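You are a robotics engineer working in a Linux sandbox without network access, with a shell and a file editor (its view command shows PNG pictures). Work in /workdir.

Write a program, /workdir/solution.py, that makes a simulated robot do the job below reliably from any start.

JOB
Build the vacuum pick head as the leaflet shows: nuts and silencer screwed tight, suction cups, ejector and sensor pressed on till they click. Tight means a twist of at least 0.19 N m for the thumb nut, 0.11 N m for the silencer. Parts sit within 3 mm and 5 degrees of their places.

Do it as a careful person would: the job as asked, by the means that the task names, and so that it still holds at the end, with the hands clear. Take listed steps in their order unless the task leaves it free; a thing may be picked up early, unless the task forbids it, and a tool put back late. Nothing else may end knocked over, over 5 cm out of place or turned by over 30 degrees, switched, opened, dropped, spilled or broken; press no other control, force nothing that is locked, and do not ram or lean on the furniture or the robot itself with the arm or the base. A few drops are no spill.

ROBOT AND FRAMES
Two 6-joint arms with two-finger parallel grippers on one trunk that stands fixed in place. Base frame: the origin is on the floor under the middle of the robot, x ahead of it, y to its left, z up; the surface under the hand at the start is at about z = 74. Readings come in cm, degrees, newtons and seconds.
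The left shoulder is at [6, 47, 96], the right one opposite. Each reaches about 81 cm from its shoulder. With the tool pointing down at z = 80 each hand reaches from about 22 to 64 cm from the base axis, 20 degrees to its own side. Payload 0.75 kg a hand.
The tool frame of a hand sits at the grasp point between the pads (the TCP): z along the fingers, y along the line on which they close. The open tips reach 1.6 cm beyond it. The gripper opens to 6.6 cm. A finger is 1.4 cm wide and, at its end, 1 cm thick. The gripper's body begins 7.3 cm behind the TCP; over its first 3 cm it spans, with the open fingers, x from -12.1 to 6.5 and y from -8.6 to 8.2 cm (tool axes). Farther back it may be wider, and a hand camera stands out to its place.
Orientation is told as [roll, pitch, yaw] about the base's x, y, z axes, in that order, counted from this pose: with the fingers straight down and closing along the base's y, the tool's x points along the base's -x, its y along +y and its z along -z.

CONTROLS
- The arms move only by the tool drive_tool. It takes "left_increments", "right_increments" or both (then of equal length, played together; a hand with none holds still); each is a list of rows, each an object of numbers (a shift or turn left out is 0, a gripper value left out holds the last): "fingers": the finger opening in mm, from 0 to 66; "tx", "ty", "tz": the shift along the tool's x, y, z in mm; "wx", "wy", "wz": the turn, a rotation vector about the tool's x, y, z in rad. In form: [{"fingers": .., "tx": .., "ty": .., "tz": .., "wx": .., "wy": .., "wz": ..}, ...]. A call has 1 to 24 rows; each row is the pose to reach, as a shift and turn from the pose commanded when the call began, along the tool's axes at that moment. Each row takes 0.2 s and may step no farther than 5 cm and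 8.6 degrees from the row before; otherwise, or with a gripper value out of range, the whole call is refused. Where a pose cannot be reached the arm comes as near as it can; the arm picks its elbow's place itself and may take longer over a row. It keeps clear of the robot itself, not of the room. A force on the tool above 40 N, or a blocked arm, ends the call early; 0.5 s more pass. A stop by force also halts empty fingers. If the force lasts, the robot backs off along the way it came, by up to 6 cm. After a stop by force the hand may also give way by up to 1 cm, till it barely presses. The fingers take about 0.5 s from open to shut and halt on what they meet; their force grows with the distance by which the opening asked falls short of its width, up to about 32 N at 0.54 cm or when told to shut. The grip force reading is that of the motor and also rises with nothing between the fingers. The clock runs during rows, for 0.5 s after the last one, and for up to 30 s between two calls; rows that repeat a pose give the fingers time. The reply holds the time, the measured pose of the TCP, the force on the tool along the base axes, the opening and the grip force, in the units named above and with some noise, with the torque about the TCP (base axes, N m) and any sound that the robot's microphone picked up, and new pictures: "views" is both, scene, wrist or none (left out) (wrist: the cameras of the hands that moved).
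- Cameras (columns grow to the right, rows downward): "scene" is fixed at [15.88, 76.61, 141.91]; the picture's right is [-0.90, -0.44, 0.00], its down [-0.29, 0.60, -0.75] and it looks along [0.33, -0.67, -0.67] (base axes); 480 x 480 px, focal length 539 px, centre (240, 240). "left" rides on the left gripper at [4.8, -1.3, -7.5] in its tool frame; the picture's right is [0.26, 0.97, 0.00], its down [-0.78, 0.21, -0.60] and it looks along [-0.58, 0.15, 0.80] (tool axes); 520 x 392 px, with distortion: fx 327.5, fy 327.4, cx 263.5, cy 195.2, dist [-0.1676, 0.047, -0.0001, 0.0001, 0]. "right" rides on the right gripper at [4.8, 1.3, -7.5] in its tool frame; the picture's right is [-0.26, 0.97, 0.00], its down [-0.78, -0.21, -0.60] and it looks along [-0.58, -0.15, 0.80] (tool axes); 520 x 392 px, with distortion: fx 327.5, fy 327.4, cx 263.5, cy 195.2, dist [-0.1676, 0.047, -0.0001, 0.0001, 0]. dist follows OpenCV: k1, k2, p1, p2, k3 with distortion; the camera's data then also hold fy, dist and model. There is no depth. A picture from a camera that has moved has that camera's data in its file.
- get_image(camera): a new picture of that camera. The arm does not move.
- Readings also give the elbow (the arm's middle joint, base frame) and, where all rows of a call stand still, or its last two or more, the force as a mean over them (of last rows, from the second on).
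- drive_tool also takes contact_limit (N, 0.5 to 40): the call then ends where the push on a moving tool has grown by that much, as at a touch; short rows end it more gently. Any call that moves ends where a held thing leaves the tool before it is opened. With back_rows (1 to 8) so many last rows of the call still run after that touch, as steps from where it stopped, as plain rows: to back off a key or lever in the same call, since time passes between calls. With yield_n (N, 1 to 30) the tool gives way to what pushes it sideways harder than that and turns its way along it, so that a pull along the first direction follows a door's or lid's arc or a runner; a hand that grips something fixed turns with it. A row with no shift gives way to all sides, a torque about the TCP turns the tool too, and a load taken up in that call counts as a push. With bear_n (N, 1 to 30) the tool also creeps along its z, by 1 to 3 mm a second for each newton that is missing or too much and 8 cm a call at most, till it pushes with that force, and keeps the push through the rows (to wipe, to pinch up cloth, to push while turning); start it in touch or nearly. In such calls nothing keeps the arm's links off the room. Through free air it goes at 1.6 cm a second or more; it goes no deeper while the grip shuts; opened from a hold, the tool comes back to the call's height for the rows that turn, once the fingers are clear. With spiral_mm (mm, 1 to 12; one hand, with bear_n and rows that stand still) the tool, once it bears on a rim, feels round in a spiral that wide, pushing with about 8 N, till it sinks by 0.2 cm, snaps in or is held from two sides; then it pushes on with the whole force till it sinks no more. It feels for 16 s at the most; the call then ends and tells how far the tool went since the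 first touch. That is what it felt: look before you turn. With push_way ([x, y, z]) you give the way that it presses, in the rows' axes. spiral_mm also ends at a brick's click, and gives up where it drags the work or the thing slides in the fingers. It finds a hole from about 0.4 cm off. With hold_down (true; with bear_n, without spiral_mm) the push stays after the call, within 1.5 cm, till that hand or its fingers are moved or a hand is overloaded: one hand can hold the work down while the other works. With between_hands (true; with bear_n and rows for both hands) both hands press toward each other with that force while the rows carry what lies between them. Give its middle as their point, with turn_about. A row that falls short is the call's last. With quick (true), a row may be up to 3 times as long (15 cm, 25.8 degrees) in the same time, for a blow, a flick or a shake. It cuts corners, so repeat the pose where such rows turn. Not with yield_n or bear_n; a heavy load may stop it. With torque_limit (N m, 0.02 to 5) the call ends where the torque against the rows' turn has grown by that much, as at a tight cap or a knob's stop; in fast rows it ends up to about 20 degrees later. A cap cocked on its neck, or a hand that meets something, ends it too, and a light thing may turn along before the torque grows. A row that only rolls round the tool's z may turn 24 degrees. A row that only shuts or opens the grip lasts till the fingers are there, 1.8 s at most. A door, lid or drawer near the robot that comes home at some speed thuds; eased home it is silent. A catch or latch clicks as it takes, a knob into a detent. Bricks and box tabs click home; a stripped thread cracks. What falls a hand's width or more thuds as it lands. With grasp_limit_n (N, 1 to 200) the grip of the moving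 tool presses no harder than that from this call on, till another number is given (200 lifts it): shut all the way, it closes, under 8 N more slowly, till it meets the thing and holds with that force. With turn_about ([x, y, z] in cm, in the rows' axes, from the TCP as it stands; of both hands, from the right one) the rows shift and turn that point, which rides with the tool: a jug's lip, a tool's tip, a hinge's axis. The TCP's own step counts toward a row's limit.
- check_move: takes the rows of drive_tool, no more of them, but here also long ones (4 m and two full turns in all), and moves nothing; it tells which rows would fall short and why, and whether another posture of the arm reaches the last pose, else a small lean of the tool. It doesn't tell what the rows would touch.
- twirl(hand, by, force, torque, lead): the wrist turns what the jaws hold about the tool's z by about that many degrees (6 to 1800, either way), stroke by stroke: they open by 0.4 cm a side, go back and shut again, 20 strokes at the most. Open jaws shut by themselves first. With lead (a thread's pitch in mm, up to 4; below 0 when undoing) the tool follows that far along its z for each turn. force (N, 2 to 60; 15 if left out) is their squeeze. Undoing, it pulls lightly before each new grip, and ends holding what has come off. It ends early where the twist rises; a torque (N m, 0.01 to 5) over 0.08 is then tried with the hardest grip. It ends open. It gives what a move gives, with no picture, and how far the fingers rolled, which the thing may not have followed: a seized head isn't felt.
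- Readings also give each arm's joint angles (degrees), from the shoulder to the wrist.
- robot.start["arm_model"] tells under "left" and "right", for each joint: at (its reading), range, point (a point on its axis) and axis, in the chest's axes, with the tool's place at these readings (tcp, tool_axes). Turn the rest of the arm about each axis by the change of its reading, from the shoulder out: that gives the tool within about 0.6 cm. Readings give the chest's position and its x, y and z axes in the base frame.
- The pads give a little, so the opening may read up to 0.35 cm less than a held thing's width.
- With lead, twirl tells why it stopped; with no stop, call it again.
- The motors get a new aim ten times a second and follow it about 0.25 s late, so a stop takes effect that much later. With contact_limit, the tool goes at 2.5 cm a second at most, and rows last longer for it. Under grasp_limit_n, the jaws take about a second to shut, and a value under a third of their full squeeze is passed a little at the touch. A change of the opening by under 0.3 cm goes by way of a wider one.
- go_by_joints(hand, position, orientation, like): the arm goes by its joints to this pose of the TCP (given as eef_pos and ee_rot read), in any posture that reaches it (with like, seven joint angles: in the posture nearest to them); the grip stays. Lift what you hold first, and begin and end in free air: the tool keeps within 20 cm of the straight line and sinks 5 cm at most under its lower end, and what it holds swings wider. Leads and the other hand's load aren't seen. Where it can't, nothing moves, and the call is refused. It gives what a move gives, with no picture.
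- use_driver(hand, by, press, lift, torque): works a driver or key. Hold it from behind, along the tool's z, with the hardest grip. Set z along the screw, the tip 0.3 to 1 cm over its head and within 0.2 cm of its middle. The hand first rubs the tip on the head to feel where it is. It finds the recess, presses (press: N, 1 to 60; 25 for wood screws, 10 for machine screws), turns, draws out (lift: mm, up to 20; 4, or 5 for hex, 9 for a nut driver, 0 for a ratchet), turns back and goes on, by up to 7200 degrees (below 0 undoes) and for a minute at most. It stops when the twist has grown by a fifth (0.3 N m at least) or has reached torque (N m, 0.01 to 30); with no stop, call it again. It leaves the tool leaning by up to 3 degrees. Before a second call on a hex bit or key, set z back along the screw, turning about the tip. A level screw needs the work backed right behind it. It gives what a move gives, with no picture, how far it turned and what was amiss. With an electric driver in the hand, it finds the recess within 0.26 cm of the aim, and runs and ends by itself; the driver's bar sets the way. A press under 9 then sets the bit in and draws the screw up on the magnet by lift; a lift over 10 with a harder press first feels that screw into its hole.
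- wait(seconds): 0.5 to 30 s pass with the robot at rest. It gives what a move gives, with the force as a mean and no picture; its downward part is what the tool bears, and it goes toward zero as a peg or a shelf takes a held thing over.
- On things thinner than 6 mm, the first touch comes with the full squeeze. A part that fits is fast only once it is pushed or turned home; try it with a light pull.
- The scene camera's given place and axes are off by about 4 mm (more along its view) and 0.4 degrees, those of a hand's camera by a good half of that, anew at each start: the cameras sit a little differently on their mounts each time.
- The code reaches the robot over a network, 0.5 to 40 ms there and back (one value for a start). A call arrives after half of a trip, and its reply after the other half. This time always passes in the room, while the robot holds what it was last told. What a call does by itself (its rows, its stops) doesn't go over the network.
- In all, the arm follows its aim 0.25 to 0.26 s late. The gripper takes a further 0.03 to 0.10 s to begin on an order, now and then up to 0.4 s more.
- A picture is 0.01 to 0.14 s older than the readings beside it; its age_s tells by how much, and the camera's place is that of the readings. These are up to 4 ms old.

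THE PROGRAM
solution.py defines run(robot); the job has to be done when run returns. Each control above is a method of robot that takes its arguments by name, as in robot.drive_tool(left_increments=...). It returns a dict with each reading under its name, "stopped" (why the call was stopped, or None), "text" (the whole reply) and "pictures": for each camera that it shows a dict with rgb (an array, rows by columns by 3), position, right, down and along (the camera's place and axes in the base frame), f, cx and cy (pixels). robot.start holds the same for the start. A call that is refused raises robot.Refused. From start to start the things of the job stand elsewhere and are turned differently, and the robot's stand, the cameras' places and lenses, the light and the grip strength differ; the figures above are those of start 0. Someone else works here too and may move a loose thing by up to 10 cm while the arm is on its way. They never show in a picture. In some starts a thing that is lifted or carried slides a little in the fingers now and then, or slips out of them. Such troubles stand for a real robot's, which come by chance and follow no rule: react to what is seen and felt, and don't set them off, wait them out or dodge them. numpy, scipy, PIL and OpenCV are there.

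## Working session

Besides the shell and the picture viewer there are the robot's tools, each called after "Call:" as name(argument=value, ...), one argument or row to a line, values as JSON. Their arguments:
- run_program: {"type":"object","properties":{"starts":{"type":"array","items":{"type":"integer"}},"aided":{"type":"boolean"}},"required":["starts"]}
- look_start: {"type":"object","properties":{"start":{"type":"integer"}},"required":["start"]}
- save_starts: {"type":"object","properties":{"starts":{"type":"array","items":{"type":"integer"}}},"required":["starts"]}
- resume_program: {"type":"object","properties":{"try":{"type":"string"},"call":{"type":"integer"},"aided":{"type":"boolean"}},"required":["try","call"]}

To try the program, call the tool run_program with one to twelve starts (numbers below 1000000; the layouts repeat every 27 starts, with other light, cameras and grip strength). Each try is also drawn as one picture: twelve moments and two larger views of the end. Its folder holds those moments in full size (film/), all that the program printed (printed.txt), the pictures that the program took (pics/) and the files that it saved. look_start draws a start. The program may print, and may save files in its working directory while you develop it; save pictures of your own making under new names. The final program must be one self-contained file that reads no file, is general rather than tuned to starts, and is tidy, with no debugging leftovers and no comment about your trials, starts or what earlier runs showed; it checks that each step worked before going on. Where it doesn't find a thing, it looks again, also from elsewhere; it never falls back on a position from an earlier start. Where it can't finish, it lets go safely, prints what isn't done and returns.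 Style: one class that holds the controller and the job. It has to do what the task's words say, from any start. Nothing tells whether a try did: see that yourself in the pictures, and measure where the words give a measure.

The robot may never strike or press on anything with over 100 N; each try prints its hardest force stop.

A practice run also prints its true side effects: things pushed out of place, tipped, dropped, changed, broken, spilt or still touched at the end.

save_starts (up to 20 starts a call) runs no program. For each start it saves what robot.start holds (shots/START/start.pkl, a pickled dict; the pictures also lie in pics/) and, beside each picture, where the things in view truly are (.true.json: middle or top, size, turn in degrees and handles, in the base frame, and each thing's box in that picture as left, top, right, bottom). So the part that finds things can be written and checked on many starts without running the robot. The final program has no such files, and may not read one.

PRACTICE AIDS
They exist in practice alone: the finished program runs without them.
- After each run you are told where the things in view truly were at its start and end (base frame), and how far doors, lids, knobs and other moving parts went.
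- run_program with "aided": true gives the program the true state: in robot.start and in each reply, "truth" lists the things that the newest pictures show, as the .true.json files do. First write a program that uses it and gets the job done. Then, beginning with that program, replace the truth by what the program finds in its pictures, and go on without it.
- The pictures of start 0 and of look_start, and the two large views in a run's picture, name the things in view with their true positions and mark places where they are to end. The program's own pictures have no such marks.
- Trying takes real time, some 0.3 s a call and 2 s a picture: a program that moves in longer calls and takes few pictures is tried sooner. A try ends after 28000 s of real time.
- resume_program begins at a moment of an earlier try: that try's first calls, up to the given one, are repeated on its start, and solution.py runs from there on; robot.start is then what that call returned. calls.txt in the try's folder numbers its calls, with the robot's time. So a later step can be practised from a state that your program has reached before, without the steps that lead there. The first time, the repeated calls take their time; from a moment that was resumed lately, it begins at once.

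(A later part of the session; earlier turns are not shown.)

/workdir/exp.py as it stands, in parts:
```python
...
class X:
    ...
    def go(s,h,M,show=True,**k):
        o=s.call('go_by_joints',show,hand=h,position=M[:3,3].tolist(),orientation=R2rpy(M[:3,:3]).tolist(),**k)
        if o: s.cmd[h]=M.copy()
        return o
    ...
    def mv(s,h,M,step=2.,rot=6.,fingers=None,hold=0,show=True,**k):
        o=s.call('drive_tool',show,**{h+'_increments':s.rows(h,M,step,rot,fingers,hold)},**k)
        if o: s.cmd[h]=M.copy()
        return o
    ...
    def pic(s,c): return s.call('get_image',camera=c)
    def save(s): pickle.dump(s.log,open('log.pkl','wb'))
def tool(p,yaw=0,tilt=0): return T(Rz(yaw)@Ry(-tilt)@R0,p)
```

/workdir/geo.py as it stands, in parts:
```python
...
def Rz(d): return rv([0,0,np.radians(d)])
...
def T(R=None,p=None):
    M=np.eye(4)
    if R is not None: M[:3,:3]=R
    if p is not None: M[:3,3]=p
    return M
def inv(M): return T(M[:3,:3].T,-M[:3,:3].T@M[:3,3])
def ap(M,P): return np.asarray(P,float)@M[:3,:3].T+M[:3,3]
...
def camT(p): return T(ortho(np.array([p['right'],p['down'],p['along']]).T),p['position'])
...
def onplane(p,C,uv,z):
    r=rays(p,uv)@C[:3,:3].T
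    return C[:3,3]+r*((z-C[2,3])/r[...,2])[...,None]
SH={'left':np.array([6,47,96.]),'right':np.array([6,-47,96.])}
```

View /workdir/tmp/a.png

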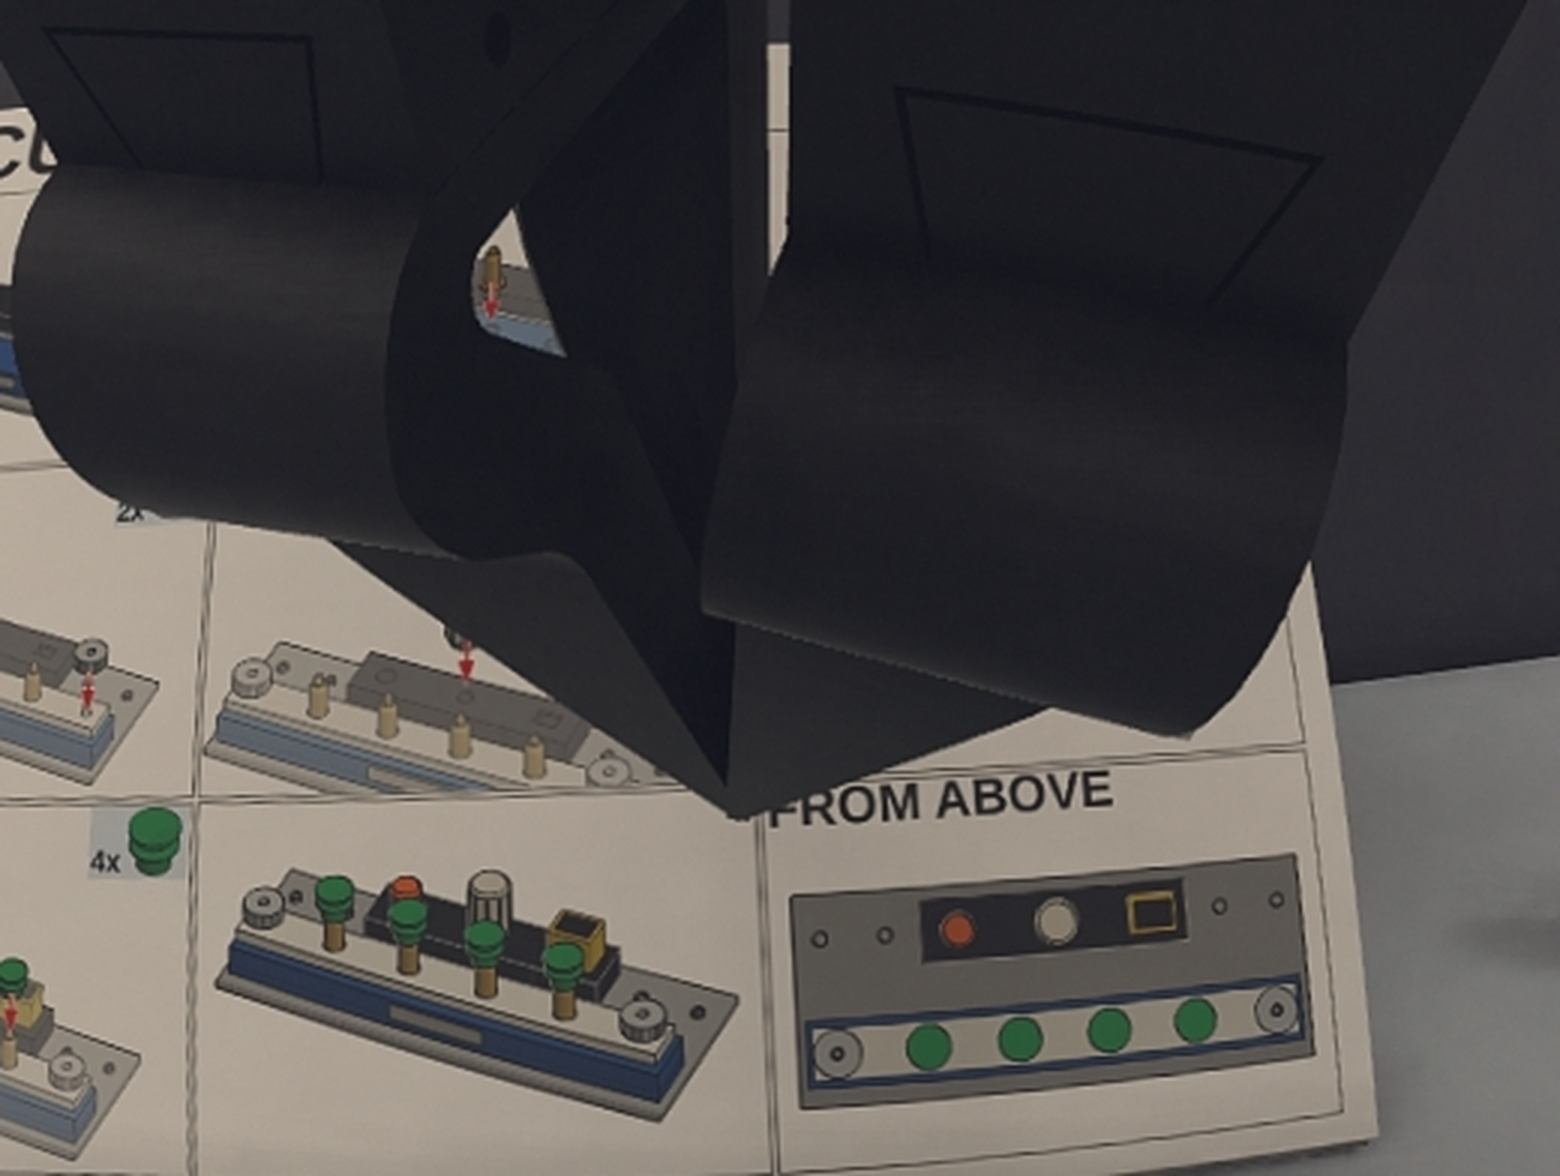

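```bash
cd /workdir; cat > solution.py <<'E'
import sys,os
sys.path.insert(0,'/workdir')
from exp import *
def side(x,h,p,tilt,back=0.,up=0.,dyaw=0):
    d=np.array(p[:2])-SH[h][:2]; yaw=np.degrees(np.arctan2(d[1],d[0]))+dyaw
    u=Rz(yaw)[:,0]
    return tool(np.array(p)-u*back+[0,0,up],yaw,tilt)
def run(robot):
    x=X(robot); c=x.call; x.call=lambda n,show=False,**k:c(n,False,**k)
    x.go('right',tool([28,-38,100],0))
    x.go('left',tool([62,19,101],-24,38)); x.pic('left')
    x.go('left',tool([63,9,98],-24,45)); x.pic('left')
    x.go('left',tool([45,15,100],-24,0))
    for p,yaw,t in (([44,6,92],-10,0),([46,10,86],-30,0),([44,0,90],-40,10),([42,8,86],-90,10),([40,8,86],30,0)):
        x.go('left',tool(p,yaw,t)); x.pic('left')
    for p in ([36.3,45.8,77.5],[36.3,32.4,76.5]):
        x.go('left',side(x,'left',p,0,0,14))
        x.go('left',side(x,'left',p,35,3,8))
        x.mv('left',side(x,'left',p,35,2.0,1.5)); x.pic('left')
        x.mv('left',side(x,'left',p,35,3,10))
        x.go('left',side(x,'left',p,0,2,8));
        x.mv('left',side(x,'left',p,0,3,2.5)); x.pic('left')
        x.mv('left',side(x,'left',p,0,2,14))
    x.go('left',tool([30,35,100],0,0))
    for p in ([29.1,-34.9,77],[30.4,-14.1,77.5],[55.1,-5.9,79],[49.7,-18.2,78],[70.4,-22.2,79]):
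        x.go('right',side(x,'right',p,35,6,12))
        x.mv('right',side(x,'right',p,35,2.0,1.5 if p[0]!=55.1 else 5)); x.pic('right')
        x.mv('right',side(x,'right',p,35,6,12))
    x.go('right',tool([30,-35,100],0,0))
    for p,yaw,t in (([56,-34,90],-10,0),([46,-5,88],40,0),([44,-8,86],80,0),([44,-27,88],0,0),([50,-30,84],-10,30)):
        x.go('right',tool(p,yaw,t)); x.pic('right')
    # the left hand looks at the right one
    x.go('right',tool([38,-8,92],0,0)); x.go('left',tool([38,14,96],-90,50)); x.pic('left')
    x.go('right',tool([38,-8,92],90,0)); x.pic('left')
    x.mv('right',x.cmd['right'],fingers=15,hold=3); x.pic('left')
    x.save()
E
cat > show.py <<'E'
import sys,pickle,numpy as np
from PIL import Image, ImageDraw
def pics(run):
    out=[]
    for i,(n,k,o) in enumerate(pickle.load(open(f'{run}/log.pkl','rb'))):
        for c,p in (o.get('pictures') or {}).items(): out.append((i,c,p))
    return out
def sheet(ims,name,cols=3,labels=None):
    ims=[Image.fromarray(i) if isinstance(i,np.ndarray) else i for i in ims]
    w=max(i.width for i in ims); h=max(i.height for i in ims); rows=-(-len(ims)//cols)
    W=Image.new('RGB',(w*min(cols,len(ims)),h*rows))
    for j,im in enumerate(ims):
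        im=im.convert('RGB')
        if labels: ImageDraw.Draw(im).text((3,3),str(labels[j]),fill='red')
        W.paste(im,((j%cols)*w,(j//cols)*h))
    W.save(name)
E
```

```text
(no output)
```

Call:
run_program(
  starts=[0],
  aided=true,
)

```text
start 0: the program ran to its end; ended at 77 s after 73 calls; force stops 0; side effects: none; picture: runs/004_start0/film.png
truly, at the start (base frame, cm): pick head body middle [42.7, 2.8, 76.4], turned 79.0 degrees; brass stem middle [36.3, 45.8, 76.6], turned 57.0 degrees; brass stem middle [26.5, 30.7, 76.6], turned -69.0 degrees; brass stem middle [56.9, 16.7, 76.6], turned -136.0 degrees; brass stem middle [29.0, -0.1, 76.6], turned -88.0 degrees; retaining strip middle [52.6, -34.7, 75.6], turned -99.0 degrees; thumb nut middle [49.7, -18.2, 74.7], turned -1.0 degrees; thumb nut middle [29.1, -34.9, 74.7], turned 150.0 degrees; silencer middle [70.4, -22.2, 76.2], turned -45.0 degrees; ejector cartridge middle [55.1, -5.9, 75.6], turned -42.0 degrees; vacuum sensor middle [30.4, -14.1, 75.6], turned 101.0 degrees; suction cup middle [61.2, 12.4, 74.9], turned 105.0 degrees; suction cup middle [26.7, 22.1, 74.9], turned 22.0 degrees; suction cup middle [30.6, 12.4, 74.9], turned 92.0 degrees; suction cup middle [36.3, 32.4, 74.9], turned 152.0 degrees; fitting stand middle [40.5, -27.0, 75.0], turned -90.0 degrees
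truly, at the end (base frame, cm): pick head body middle [42.7, 2.8, 76.4], turned 79.0 degrees; brass stem middle [36.3, 45.8, 76.6], turned 57.0 degrees; brass stem middle [26.5, 30.7, 76.6], turned -69.0 degrees; brass stem middle [56.9, 16.7, 76.6], turned -136.0 degrees; brass stem middle [29.0, -0.1, 76.6], turned -88.0 degrees; retaining strip middle [52.6, -34.7, 75.6], turned -99.0 degrees; thumb nut middle [49.7, -18.2, 74.7], turned -1.0 degrees; thumb nut middle [29.1, -34.9, 74.7], turned 150.0 degrees; silencer middle [70.4, -22.2, 76.2], turned -45.0 degrees; ejector cartridge middle [55.1, -5.9, 75.6], turned -42.0 degrees; vacuum sensor middle [28.0, -24.6, 75.4], turned -146.0 degrees; suction cup middle [61.2, 12.4, 74.9], turned 105.0 degrees; suction cup middle [26.7, 22.1, 74.9], turned 22.0 degrees; suction cup middle [30.6, 12.4, 74.9], turned 92.0 degrees; suction cup middle [36.3, 32.4, 74.9], turned 152.0 degrees; fitting stand middle [40.5, -27.0, 75.0], turned -90.0 degrees
```

```bash
cd /workdir; cat runs/004_start0/printed.txt; python3 -c "
from show import *
P=pics('runs/004_start0')[3:]
print(len(P))
sheet([p['rgb'][::-1,::-1] for i,c,p in P[:12]],'tmp/a.png',3,[(i,c) for i,c,p in P[:12]])
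sheet([p['rgb'][::-1,::-1] for i,c,p in P[12:]],'tmp/b.png',3,[(i,c) for i,c,p in P[12:]])
"
```

```text
24
```

View /workdir/tmp/a.png

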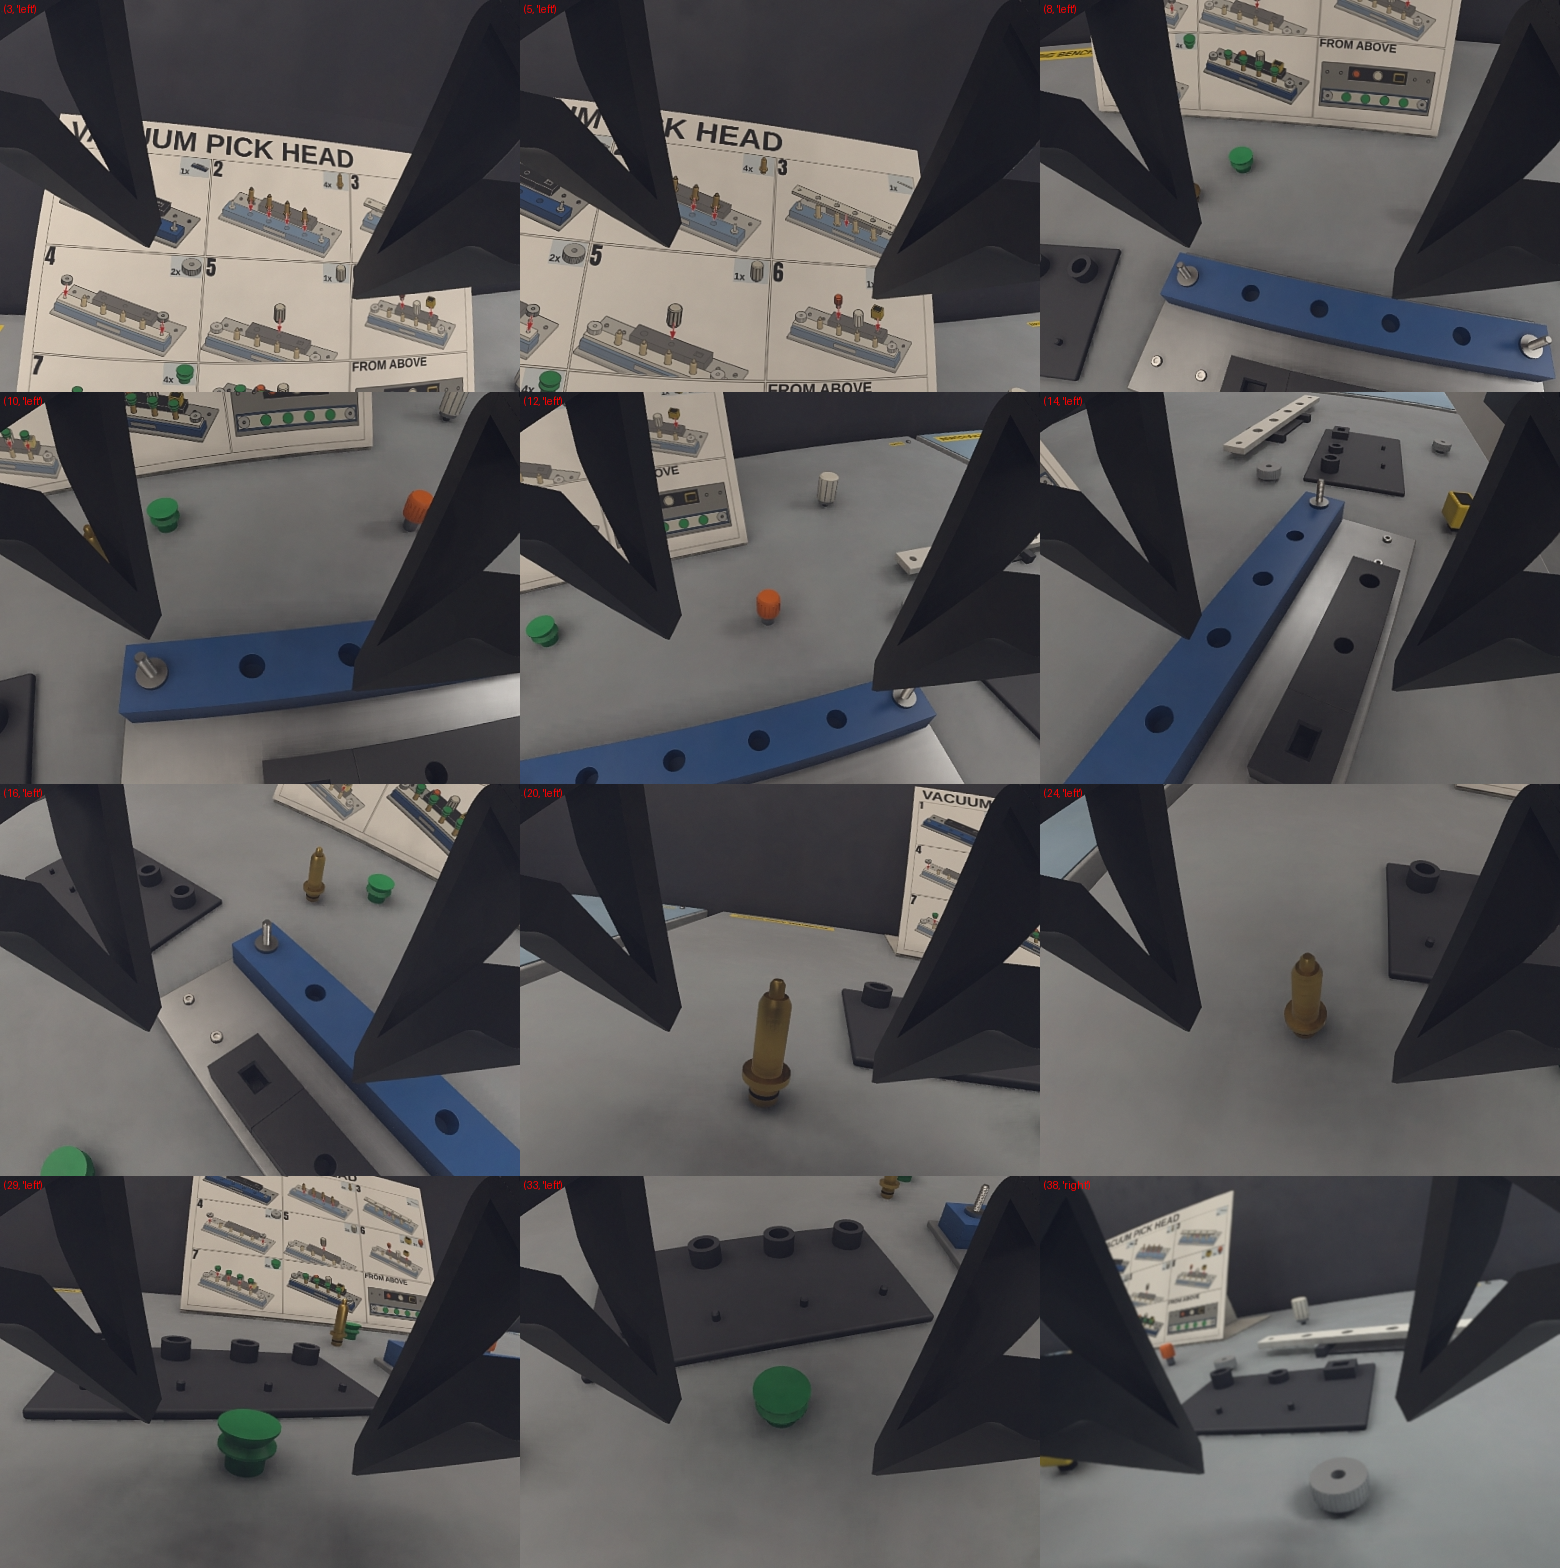

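View /workdir/tmp/b.png

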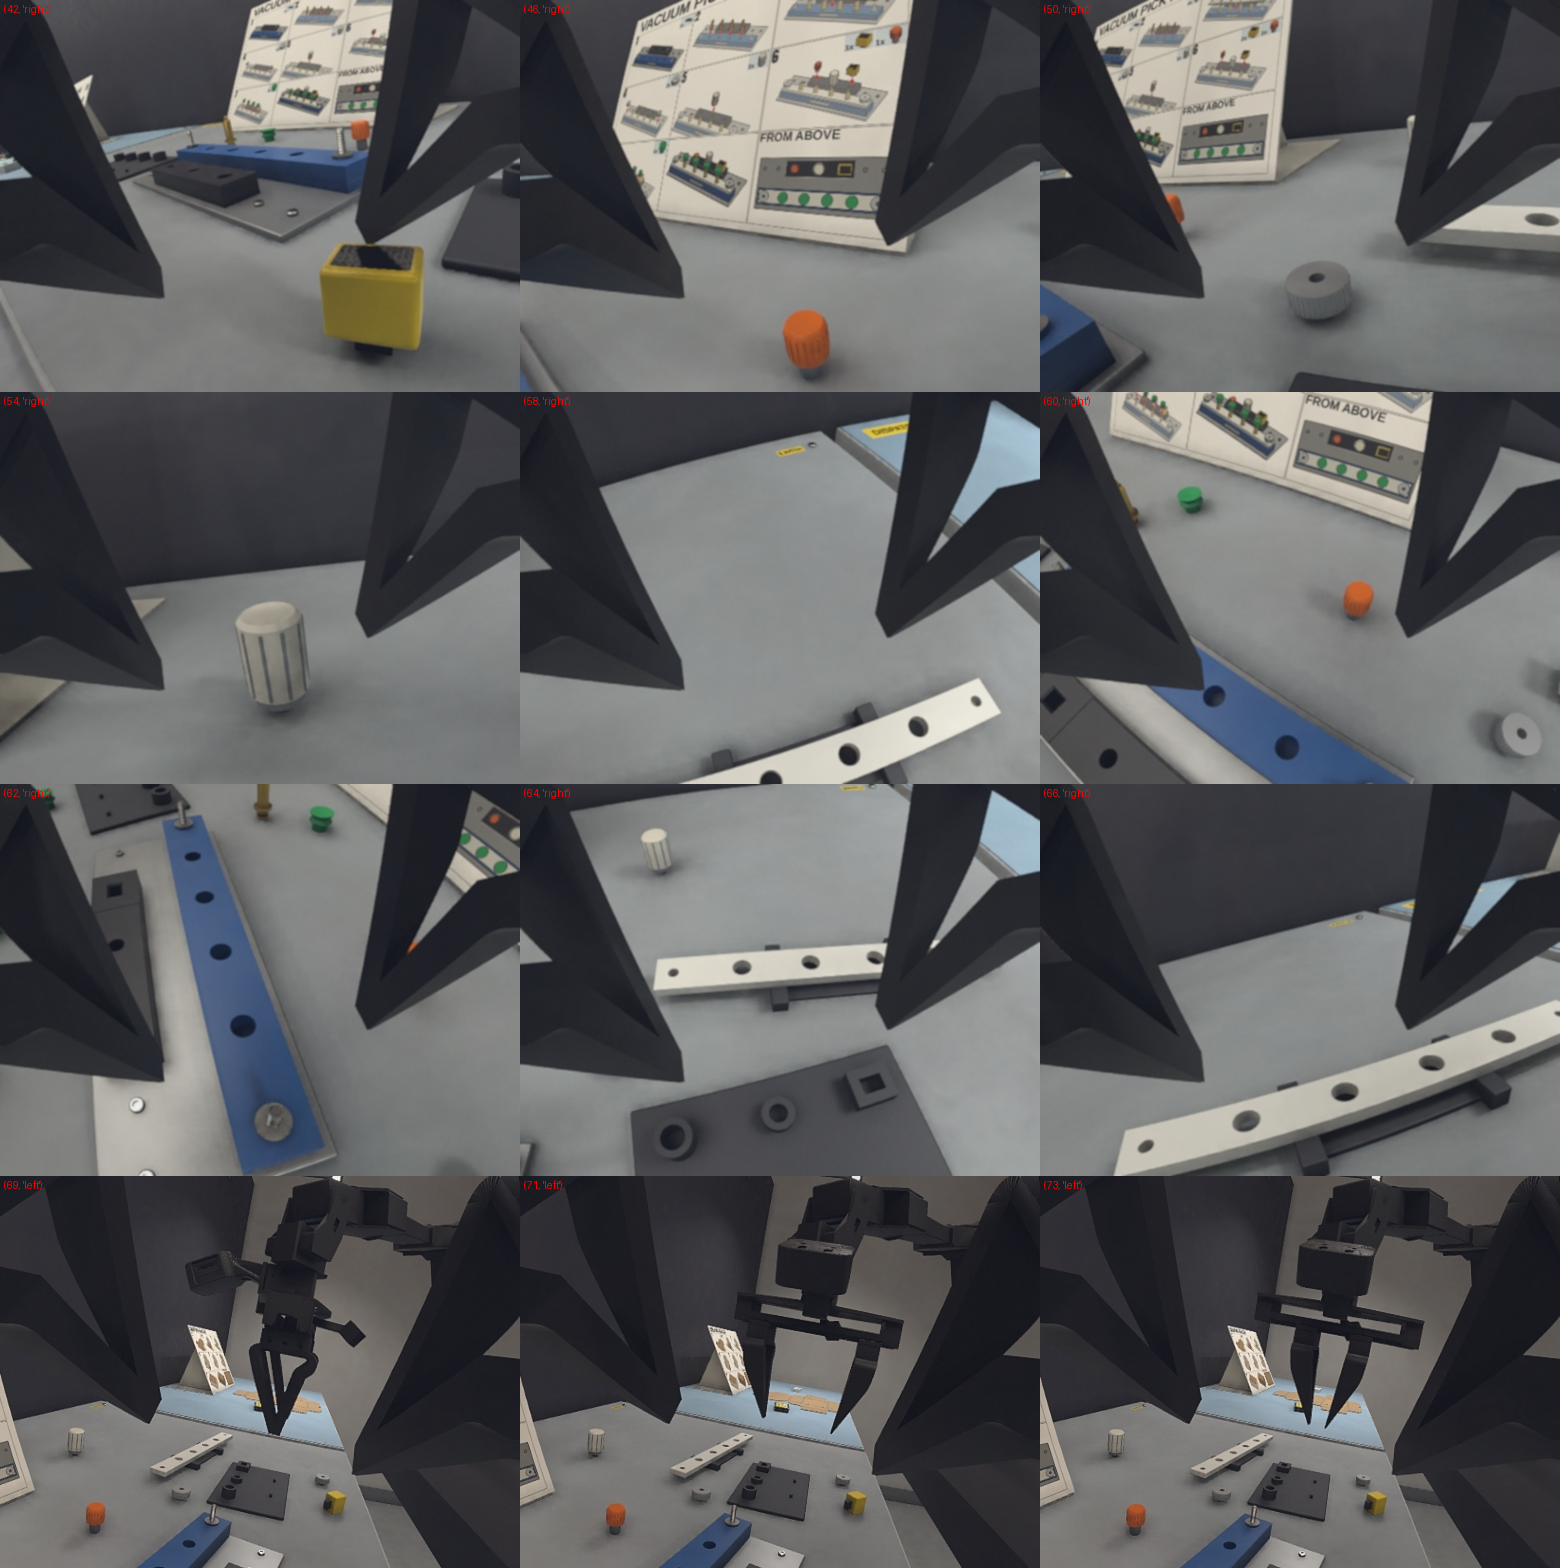

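```bash
cd /workdir; python3 - <<'E'
import pickle
from geo import *
L=pickle.load(open('runs/004_start0/log.pkl','rb'))
for i,(n,k,o) in enumerate(L):
    for t in o.get('truth') or []:
        if 'sensor' in t['name'] or ('stand' in t['name'] and i<30) or 'rest' in t['name'] and i<60: print(i,t['name'],t['centre'],t['size'],t['yaw'],t['tilt'])
print(L[3][2].keys())
s=pickle.load(open('shots/0/start.pkl','rb')); p=s['pictures']['scene']; C=camT(p)
B=inv(T(Rz(79),[42.7,2.8,74]))
for nm,uv,z in (('plate',[[653,778],[803,858],[1048,614]],74.6),('blue',[[670,758],[715,780],[963,559],[921,541],[759,709],[804,668],[849,629],[891,593],[708,749],[931,553]],77),('black',[[817,744],[862,765],[990,640],[949,622],[857,736],[907,689],[954,645]],76.4)):
    print(nm,ap(B,onplane(p,C,np.array(uv)/3-1/3,z)).round(2).tolist())
E
python3 -c "
from show import *
P={i:p['rgb'][::-1,::-1] for i,c,p in pics('runs/004_start0')}
def crop(i,x,y,r=75): 
    return Image.fromarray(P[i]).crop((x-r,y-r,x+r,y+r)).resize((390,390),Image.BICUBIC)
sheet([crop(20,250,258),crop(29,248,265,50),crop(38,300,310,50),crop(42,372,300),crop(46,287,342,50),crop(54,272,265),crop(42,340,150,40),crop(10,150,280,40),crop(14,262,345,50),crop(66,305,305,40),crop(16,265,150,35),crop(73,336,325,25)],'tmp/a.png',4)
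"
```

```text
0 vacuum sensor [30.4, -14.1, 75.6] [2.8, 2.2, 3.3] 101.0 0
0 fitting stand [40.5, -27.0, 75.0] [17.0, 11.0, 2.1] -90.0 0
1 vacuum sensor [30.4, -14.1, 75.6] [2.8, 2.2, 3.3] 101.0 0
1 fitting stand [40.5, -27.0, 75.0] [17.0, 11.0, 2.1] -90.0 0
2 vacuum sensor [30.4, -14.1, 75.6] [2.8, 2.2, 3.3] 101.0 0
3 vacuum sensor [30.4, -14.1, 75.6] [2.8, 2.2, 3.3] 101.0 0
4 vacuum sensor [30.4, -14.1, 75.6] [2.8, 2.2, 3.3] 101.0 0
5 vacuum sensor [30.4, -14.1, 75.6] [2.8, 2.2, 3.3] 101.0 0
6 vacuum sensor [30.4, -14.1, 75.6] [2.8, 2.2, 3.3] 101.0 0
6 stem stand [45.5, 32.0, 74.9] [19.6, 11.0, 1.9] -90.0 0
7 vacuum sensor [30.4, -14.1, 75.6] [2.8, 2.2, 3.3] 101.0 0
7 fitting stand [40.5, -27.0, 75.0] [17.0, 11.0, 2.1] -90.0 0
8 vacuum sensor [30.4, -14.1, 75.6] [2.8, 2.2, 3.3] 101.0 0
8 fitting stand [40.5, -27.0, 75.0] [17.0, 11.0, 2.1] -90.0 0
9 vacuum sensor [30.4, -14.1, 75.6] [2.8, 2.2, 3.3] 101.0 0
9 stem stand [45.5, 32.0, 74.9] [19.6, 11.0, 1.9] -90.0 0
10 vacuum sensor [30.4, -14.1, 75.6] [2.8, 2.2, 3.3] 101.0 0
10 stem stand [45.5, 32.0, 74.9] [19.6, 11.0, 1.9] -90.0 0
11 vacuum sensor [30.4, -14.1, 75.6] [2.8, 2.2, 3.3] 101.0 0
11 fitting stand [40.5, -27.0, 75.0] [17.0, 11.0, 2.1] -90.0 0
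12 vacuum sensor [30.4, -14.1, 75.6] [2.8, 2.2, 3.3] 101.0 0
12 fitting stand [40.5, -27.0, 75.0] [17.0, 11.0, 2.1] -90.0 0
13 vacuum sensor [30.4, -14.1, 75.6] [2.8, 2.2, 3.3] 101.0 0
13 stem stand [45.5, 32.0, 74.9] [19.6, 11.0, 1.9] -90.0 0
14 vacuum sensor [30.4, -14.1, 75.6] [2.8, 2.2, 3.3] 101.0 0
14 stem stand [45.5, 32.0, 74.9] [19.6, 11.0, 1.9] -90.0 0
15 vacuum sensor [30.4, -14.1, 75.6] [2.8, 2.2, 3.3] 101.0 0
15 stem stand [45.5, 32.0, 74.9] [19.6, 11.0, 1.9] -90.0 0
16 vacuum sensor [30.4, -14.1, 75.6] [2.8, 2.2, 3.3] 101.0 0
16 stem stand [45.5, 32.0, 74.9] [19.6, 11.0, 1.9] -90.0 0
17 vacuum sensor [30.4, -14.1, 75.6] [2.8, 2.2, 3.3] 101.0 0
17 stem stand [45.5, 32.0, 74.9] [19.6, 11.0, 1.9] -90.0 0
18 vacuum sensor [30.4, -14.1, 75.6] [2.8, 2.2, 3.3] 101.0 0
18 stem stand [45.5, 32.0, 74.9] [19.6, 11.0, 1.9] -90.0 0
19 vacuum sensor [30.4, -14.1, 75.6] [2.8, 2.2, 3.3] 101.0 0
19 stem stand [45.5, 32.0, 74.9] [19.6, 11.0, 1.9] -90.0 0
20 vacuum sensor [30.4, -14.1, 75.6] [2.8, 2.2, 3.3] 101.0 0
20 stem stand [45.5, 32.0, 74.9] [19.6, 11.0, 1.9] -90.0 0
21 vacuum sensor [30.4, -14.1, 75.6] [2.8, 2.2, 3.3] 101.0 0
21 stem stand [45.5, 32.0, 74.9] [19.6, 11.0, 1.9] -90.0 0
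22 vacuum sensor [30.4, -14.1, 75.6] [2.8, 2.2, 3.3] 101.0 0
22 stem stand [45.5, 32.0, 74.9] [19.6, 11.0, 1.9] -90.0 0
23 vacuum sensor [30.4, -14.1, 75.6] [2.8, 2.2, 3.3] 101.0 0
23 stem stand [45.5, 32.0, 74.9] [19.6, 11.0, 1.9] -90.0 0
24 vacuum sensor [30.4, -14.1, 75.6] [2.8, 2.2, 3.3] 101.0 0
24 stem stand [45.5, 32.0, 74.9] [19.6, 11.0, 1.9] -90.0 0
25 vacuum sensor [30.4, -14.1, 75.6] [2.8, 2.2, 3.3] 101.0 0
25 stem stand [45.5, 32.0, 74.9] [19.6, 11.0, 1.9] -90.0 0
26 vacuum sensor [30.4, -14.1, 75.6] [2.8, 2.2, 3.3] 101.0 0
26 stem stand [45.5, 32.0, 74.9] [19.6, 11.0, 1.9] -90.0 0
27 vacuum sensor [30.4, -14.1, 75.6] [2.8, 2.2, 3.3] 101.0 0
27 stem stand [45.5, 32.0, 74.9] [19.6, 11.0, 1.9] -90.0 0
28 vacuum sensor [30.4, -14.1, 75.6] [2.8, 2.2, 3.3] 101.0 0
28 stem stand [45.5, 32.0, 74.9] [19.6, 11.0, 1.9] -90.0 0
29 vacuum sensor [30.4, -14.1, 75.6] [2.8, 2.2, 3.3] 101.0 0
29 stem stand [45.5, 32.0, 74.9] [19.6, 11.0, 1.9] -90.0 0
30 vacuum sensor [30.4, -14.1, 75.6] [2.8, 2.2, 3.3] 101.0 0
31 vacuum sensor [30.4, -14.1, 75.6] [2.8, 2.2, 3.3] 101.0 0
32 vacuum sensor [30.4, -14.1, 75.6] [2.8, 2.2, 3.3] 101.0 0
33 vacuum sensor [30.4, -14.1, 75.6] [2.8, 2.2, 3.3] 101.0 0
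34 vacuum sensor [30.4, -14.1, 75.6] [2.8, 2.2, 3.3] 101.0 0
35 vacuum sensor [30.4, -14.1, 75.6] [2.8, 2.2, 3.3] 101.0 0
36 vacuum sensor [30.4, -14.1, 75.6] [2.8, 2.2, 3.3] 101.0 0
37 vacuum sensor [30.4, -14.1, 75.6] [2.8, 2.2, 3.3] 101.0 0
38 vacuum sensor [30.4, -14.1, 75.6] [2.8, 2.2, 3.3] 101.0 0
39 vacuum sensor [30.4, -14.1, 75.6] [2.8, 2.2, 3.3] 101.0 0
40 vacuum sensor [30.4, -14.1, 75.6] [2.8, 2.2, 3.3] 101.0 0
41 vacuum sensor [29.9, -17.7, 75.7] [2.8, 2.2, 3.3] 104.0 7
42 vacuum sensor [29.9, -17.7, 75.7] [2.8, 2.2, 3.3] 104.0 7
43 vacuum sensor [28.0, -24.6, 75.4] [2.8, 2.2, 3.3] -146.0 90
44 vacuum sensor [28.0, -24.6, 75.4] [2.8, 2.2, 3.3] -146.0 90
45 vacuum sensor [28.0, -24.6, 75.4] [2.8, 2.2, 3.3] -146.0 90
46 vacuum sensor [28.0, -24.6, 75.4] [2.8, 2.2, 3.3] -146.0 90
47 vacuum sensor [28.0, -24.6, 75.4] [2.8, 2.2, 3.3] -146.0 90
48 vacuum sensor [28.0, -24.6, 75.4] [2.8, 2.2, 3.3] -146.0 90
49 vacuum sensor [28.0, -24.6, 75.4] [2.8, 2.2, 3.3] -146.0 90
50 vacuum sensor [28.0, -24.6, 75.4] [2.8, 2.2, 3.3] -146.0 90
51 vacuum sensor [28.0, -24.6, 75.4] [2.8, 2.2, 3.3] -146.0 90
52 vacuum sensor [28.0, -24.6, 75.4] [2.8, 2.2, 3.3] -146.0 90
52 strip rest [52.6, -34.7, 74.6] [11.2, 5.6, 1.2] -99.0 0
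53 vacuum sensor [28.0, -24.6, 75.4] [2.8, 2.2, 3.3] -146.0 90
53 strip rest [52.6, -34.7, 74.6] [11.2, 5.6, 1.2] -99.0 0
54 vacuum sensor [28.0, -24.6, 75.4] [2.8, 2.2, 3.3] -146.0 90
54 strip rest [52.6, -34.7, 74.6] [11.2, 5.6, 1.2] -99.0 0
55 vacuum sensor [28.0, -24.6, 75.4] [2.8, 2.2, 3.3] -146.0 90
55 strip rest [52.6, -34.7, 74.6] [11.2, 5.6, 1.2] -99.0 0
56 vacuum sensor [28.0, -24.6, 75.4] [2.8, 2.2, 3.3] -146.0 90
57 vacuum sensor [28.0, -24.6, 75.4] [2.8, 2.2, 3.3] -146.0 90
57 strip rest [52.6, -34.7, 74.6] [11.2, 5.6, 1.2] -99.0 0
58 vacuum sensor [28.0, -24.6, 75.4] [2.8, 2.2, 3.3] -146.0 90
58 strip rest [52.6, -34.7, 74.6] [11.2, 5.6, 1.2] -99.0 0
59 vacuum sensor [28.0, -24.6, 75.4] [2.8, 2.2, 3.3] -146.0 90
60 vacuum sensor [28.0, -24.6, 75.4] [2.8, 2.2, 3.3] -146.0 90
61 vacuum sensor [28.0, -24.6, 75.4] [2.8, 2.2, 3.3] -146.0 90
62 vacuum sensor [28.0, -24.6, 75.4] [2.8, 2.2, 3.3] -146.0 90
63 vacuum sensor [28.0, -24.6, 75.4] [2.8, 2.2, 3.3] -146.0 90
64 vacuum sensor [28.0, -24.6, 75.4] [2.8, 2.2, 3.3] -146.0 90
65 vacuum sensor [28.0, -24.6, 75.4] [2.8, 2.2, 3.3] -146.0 90
66 vacuum sensor [28.0, -24.6, 75.4] [2.8, 2.2, 3.3] -146.0 90
67 vacuum sensor [28.0, -24.6, 75.4] [2.8, 2.2, 3.3] -146.0 90
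68 vacuum sensor [28.0, -24.6, 75.4] [2.8, 2.2, 3.3] -146.0 90
69 vacuum sensor [28.0, -24.6, 75.4] [2.8, 2.2, 3.3] -146.0 90
70 vacuum sensor [28.0, -24.6, 75.4] [2.8, 2.2, 3.3] -146.0 90
71 vacuum sensor [28.0, -24.6, 75.4] [2.8, 2.2, 3.3] -146.0 90
72 vacuum sensor [28.0, -24.6, 75.4] [2.8, 2.2, 3.3] -146.0 90
73 vacuum sensor [28.0, -24.6, 75.4] [2.8, 2.2, 3.3] -146.0 90
dict_keys(['stopped', 'text', 'taken', 'truth', 'pictures'])
plate [[13.82, -5.38, 0.6], [13.77, 5.59, 0.6], [-14.75, 5.77, 0.6]]
blue [[13.8, -4.03, 3.0], [13.69, -0.79, 3.0], [-13.71, -0.53, 3.0], [-13.77, -3.91, 3.0], [7.12, -2.44, 3.0], [2.28, -2.49, 3.0], [-2.68, -2.44, 3.0], [-7.54, -2.36, 3.0], [11.84, -2.72, 3.0], [-12.99, -2.62, 3.0]]
black [[7.02, 1.81, 2.4], [6.93, 4.97, 2.4], [-7.88, 5.04, 2.4], [-7.89, 1.96, 2.4], [4.98, 3.32, 2.4], [-0.53, 3.38, 2.4], [-6.04, 3.46, 2.4]]
```

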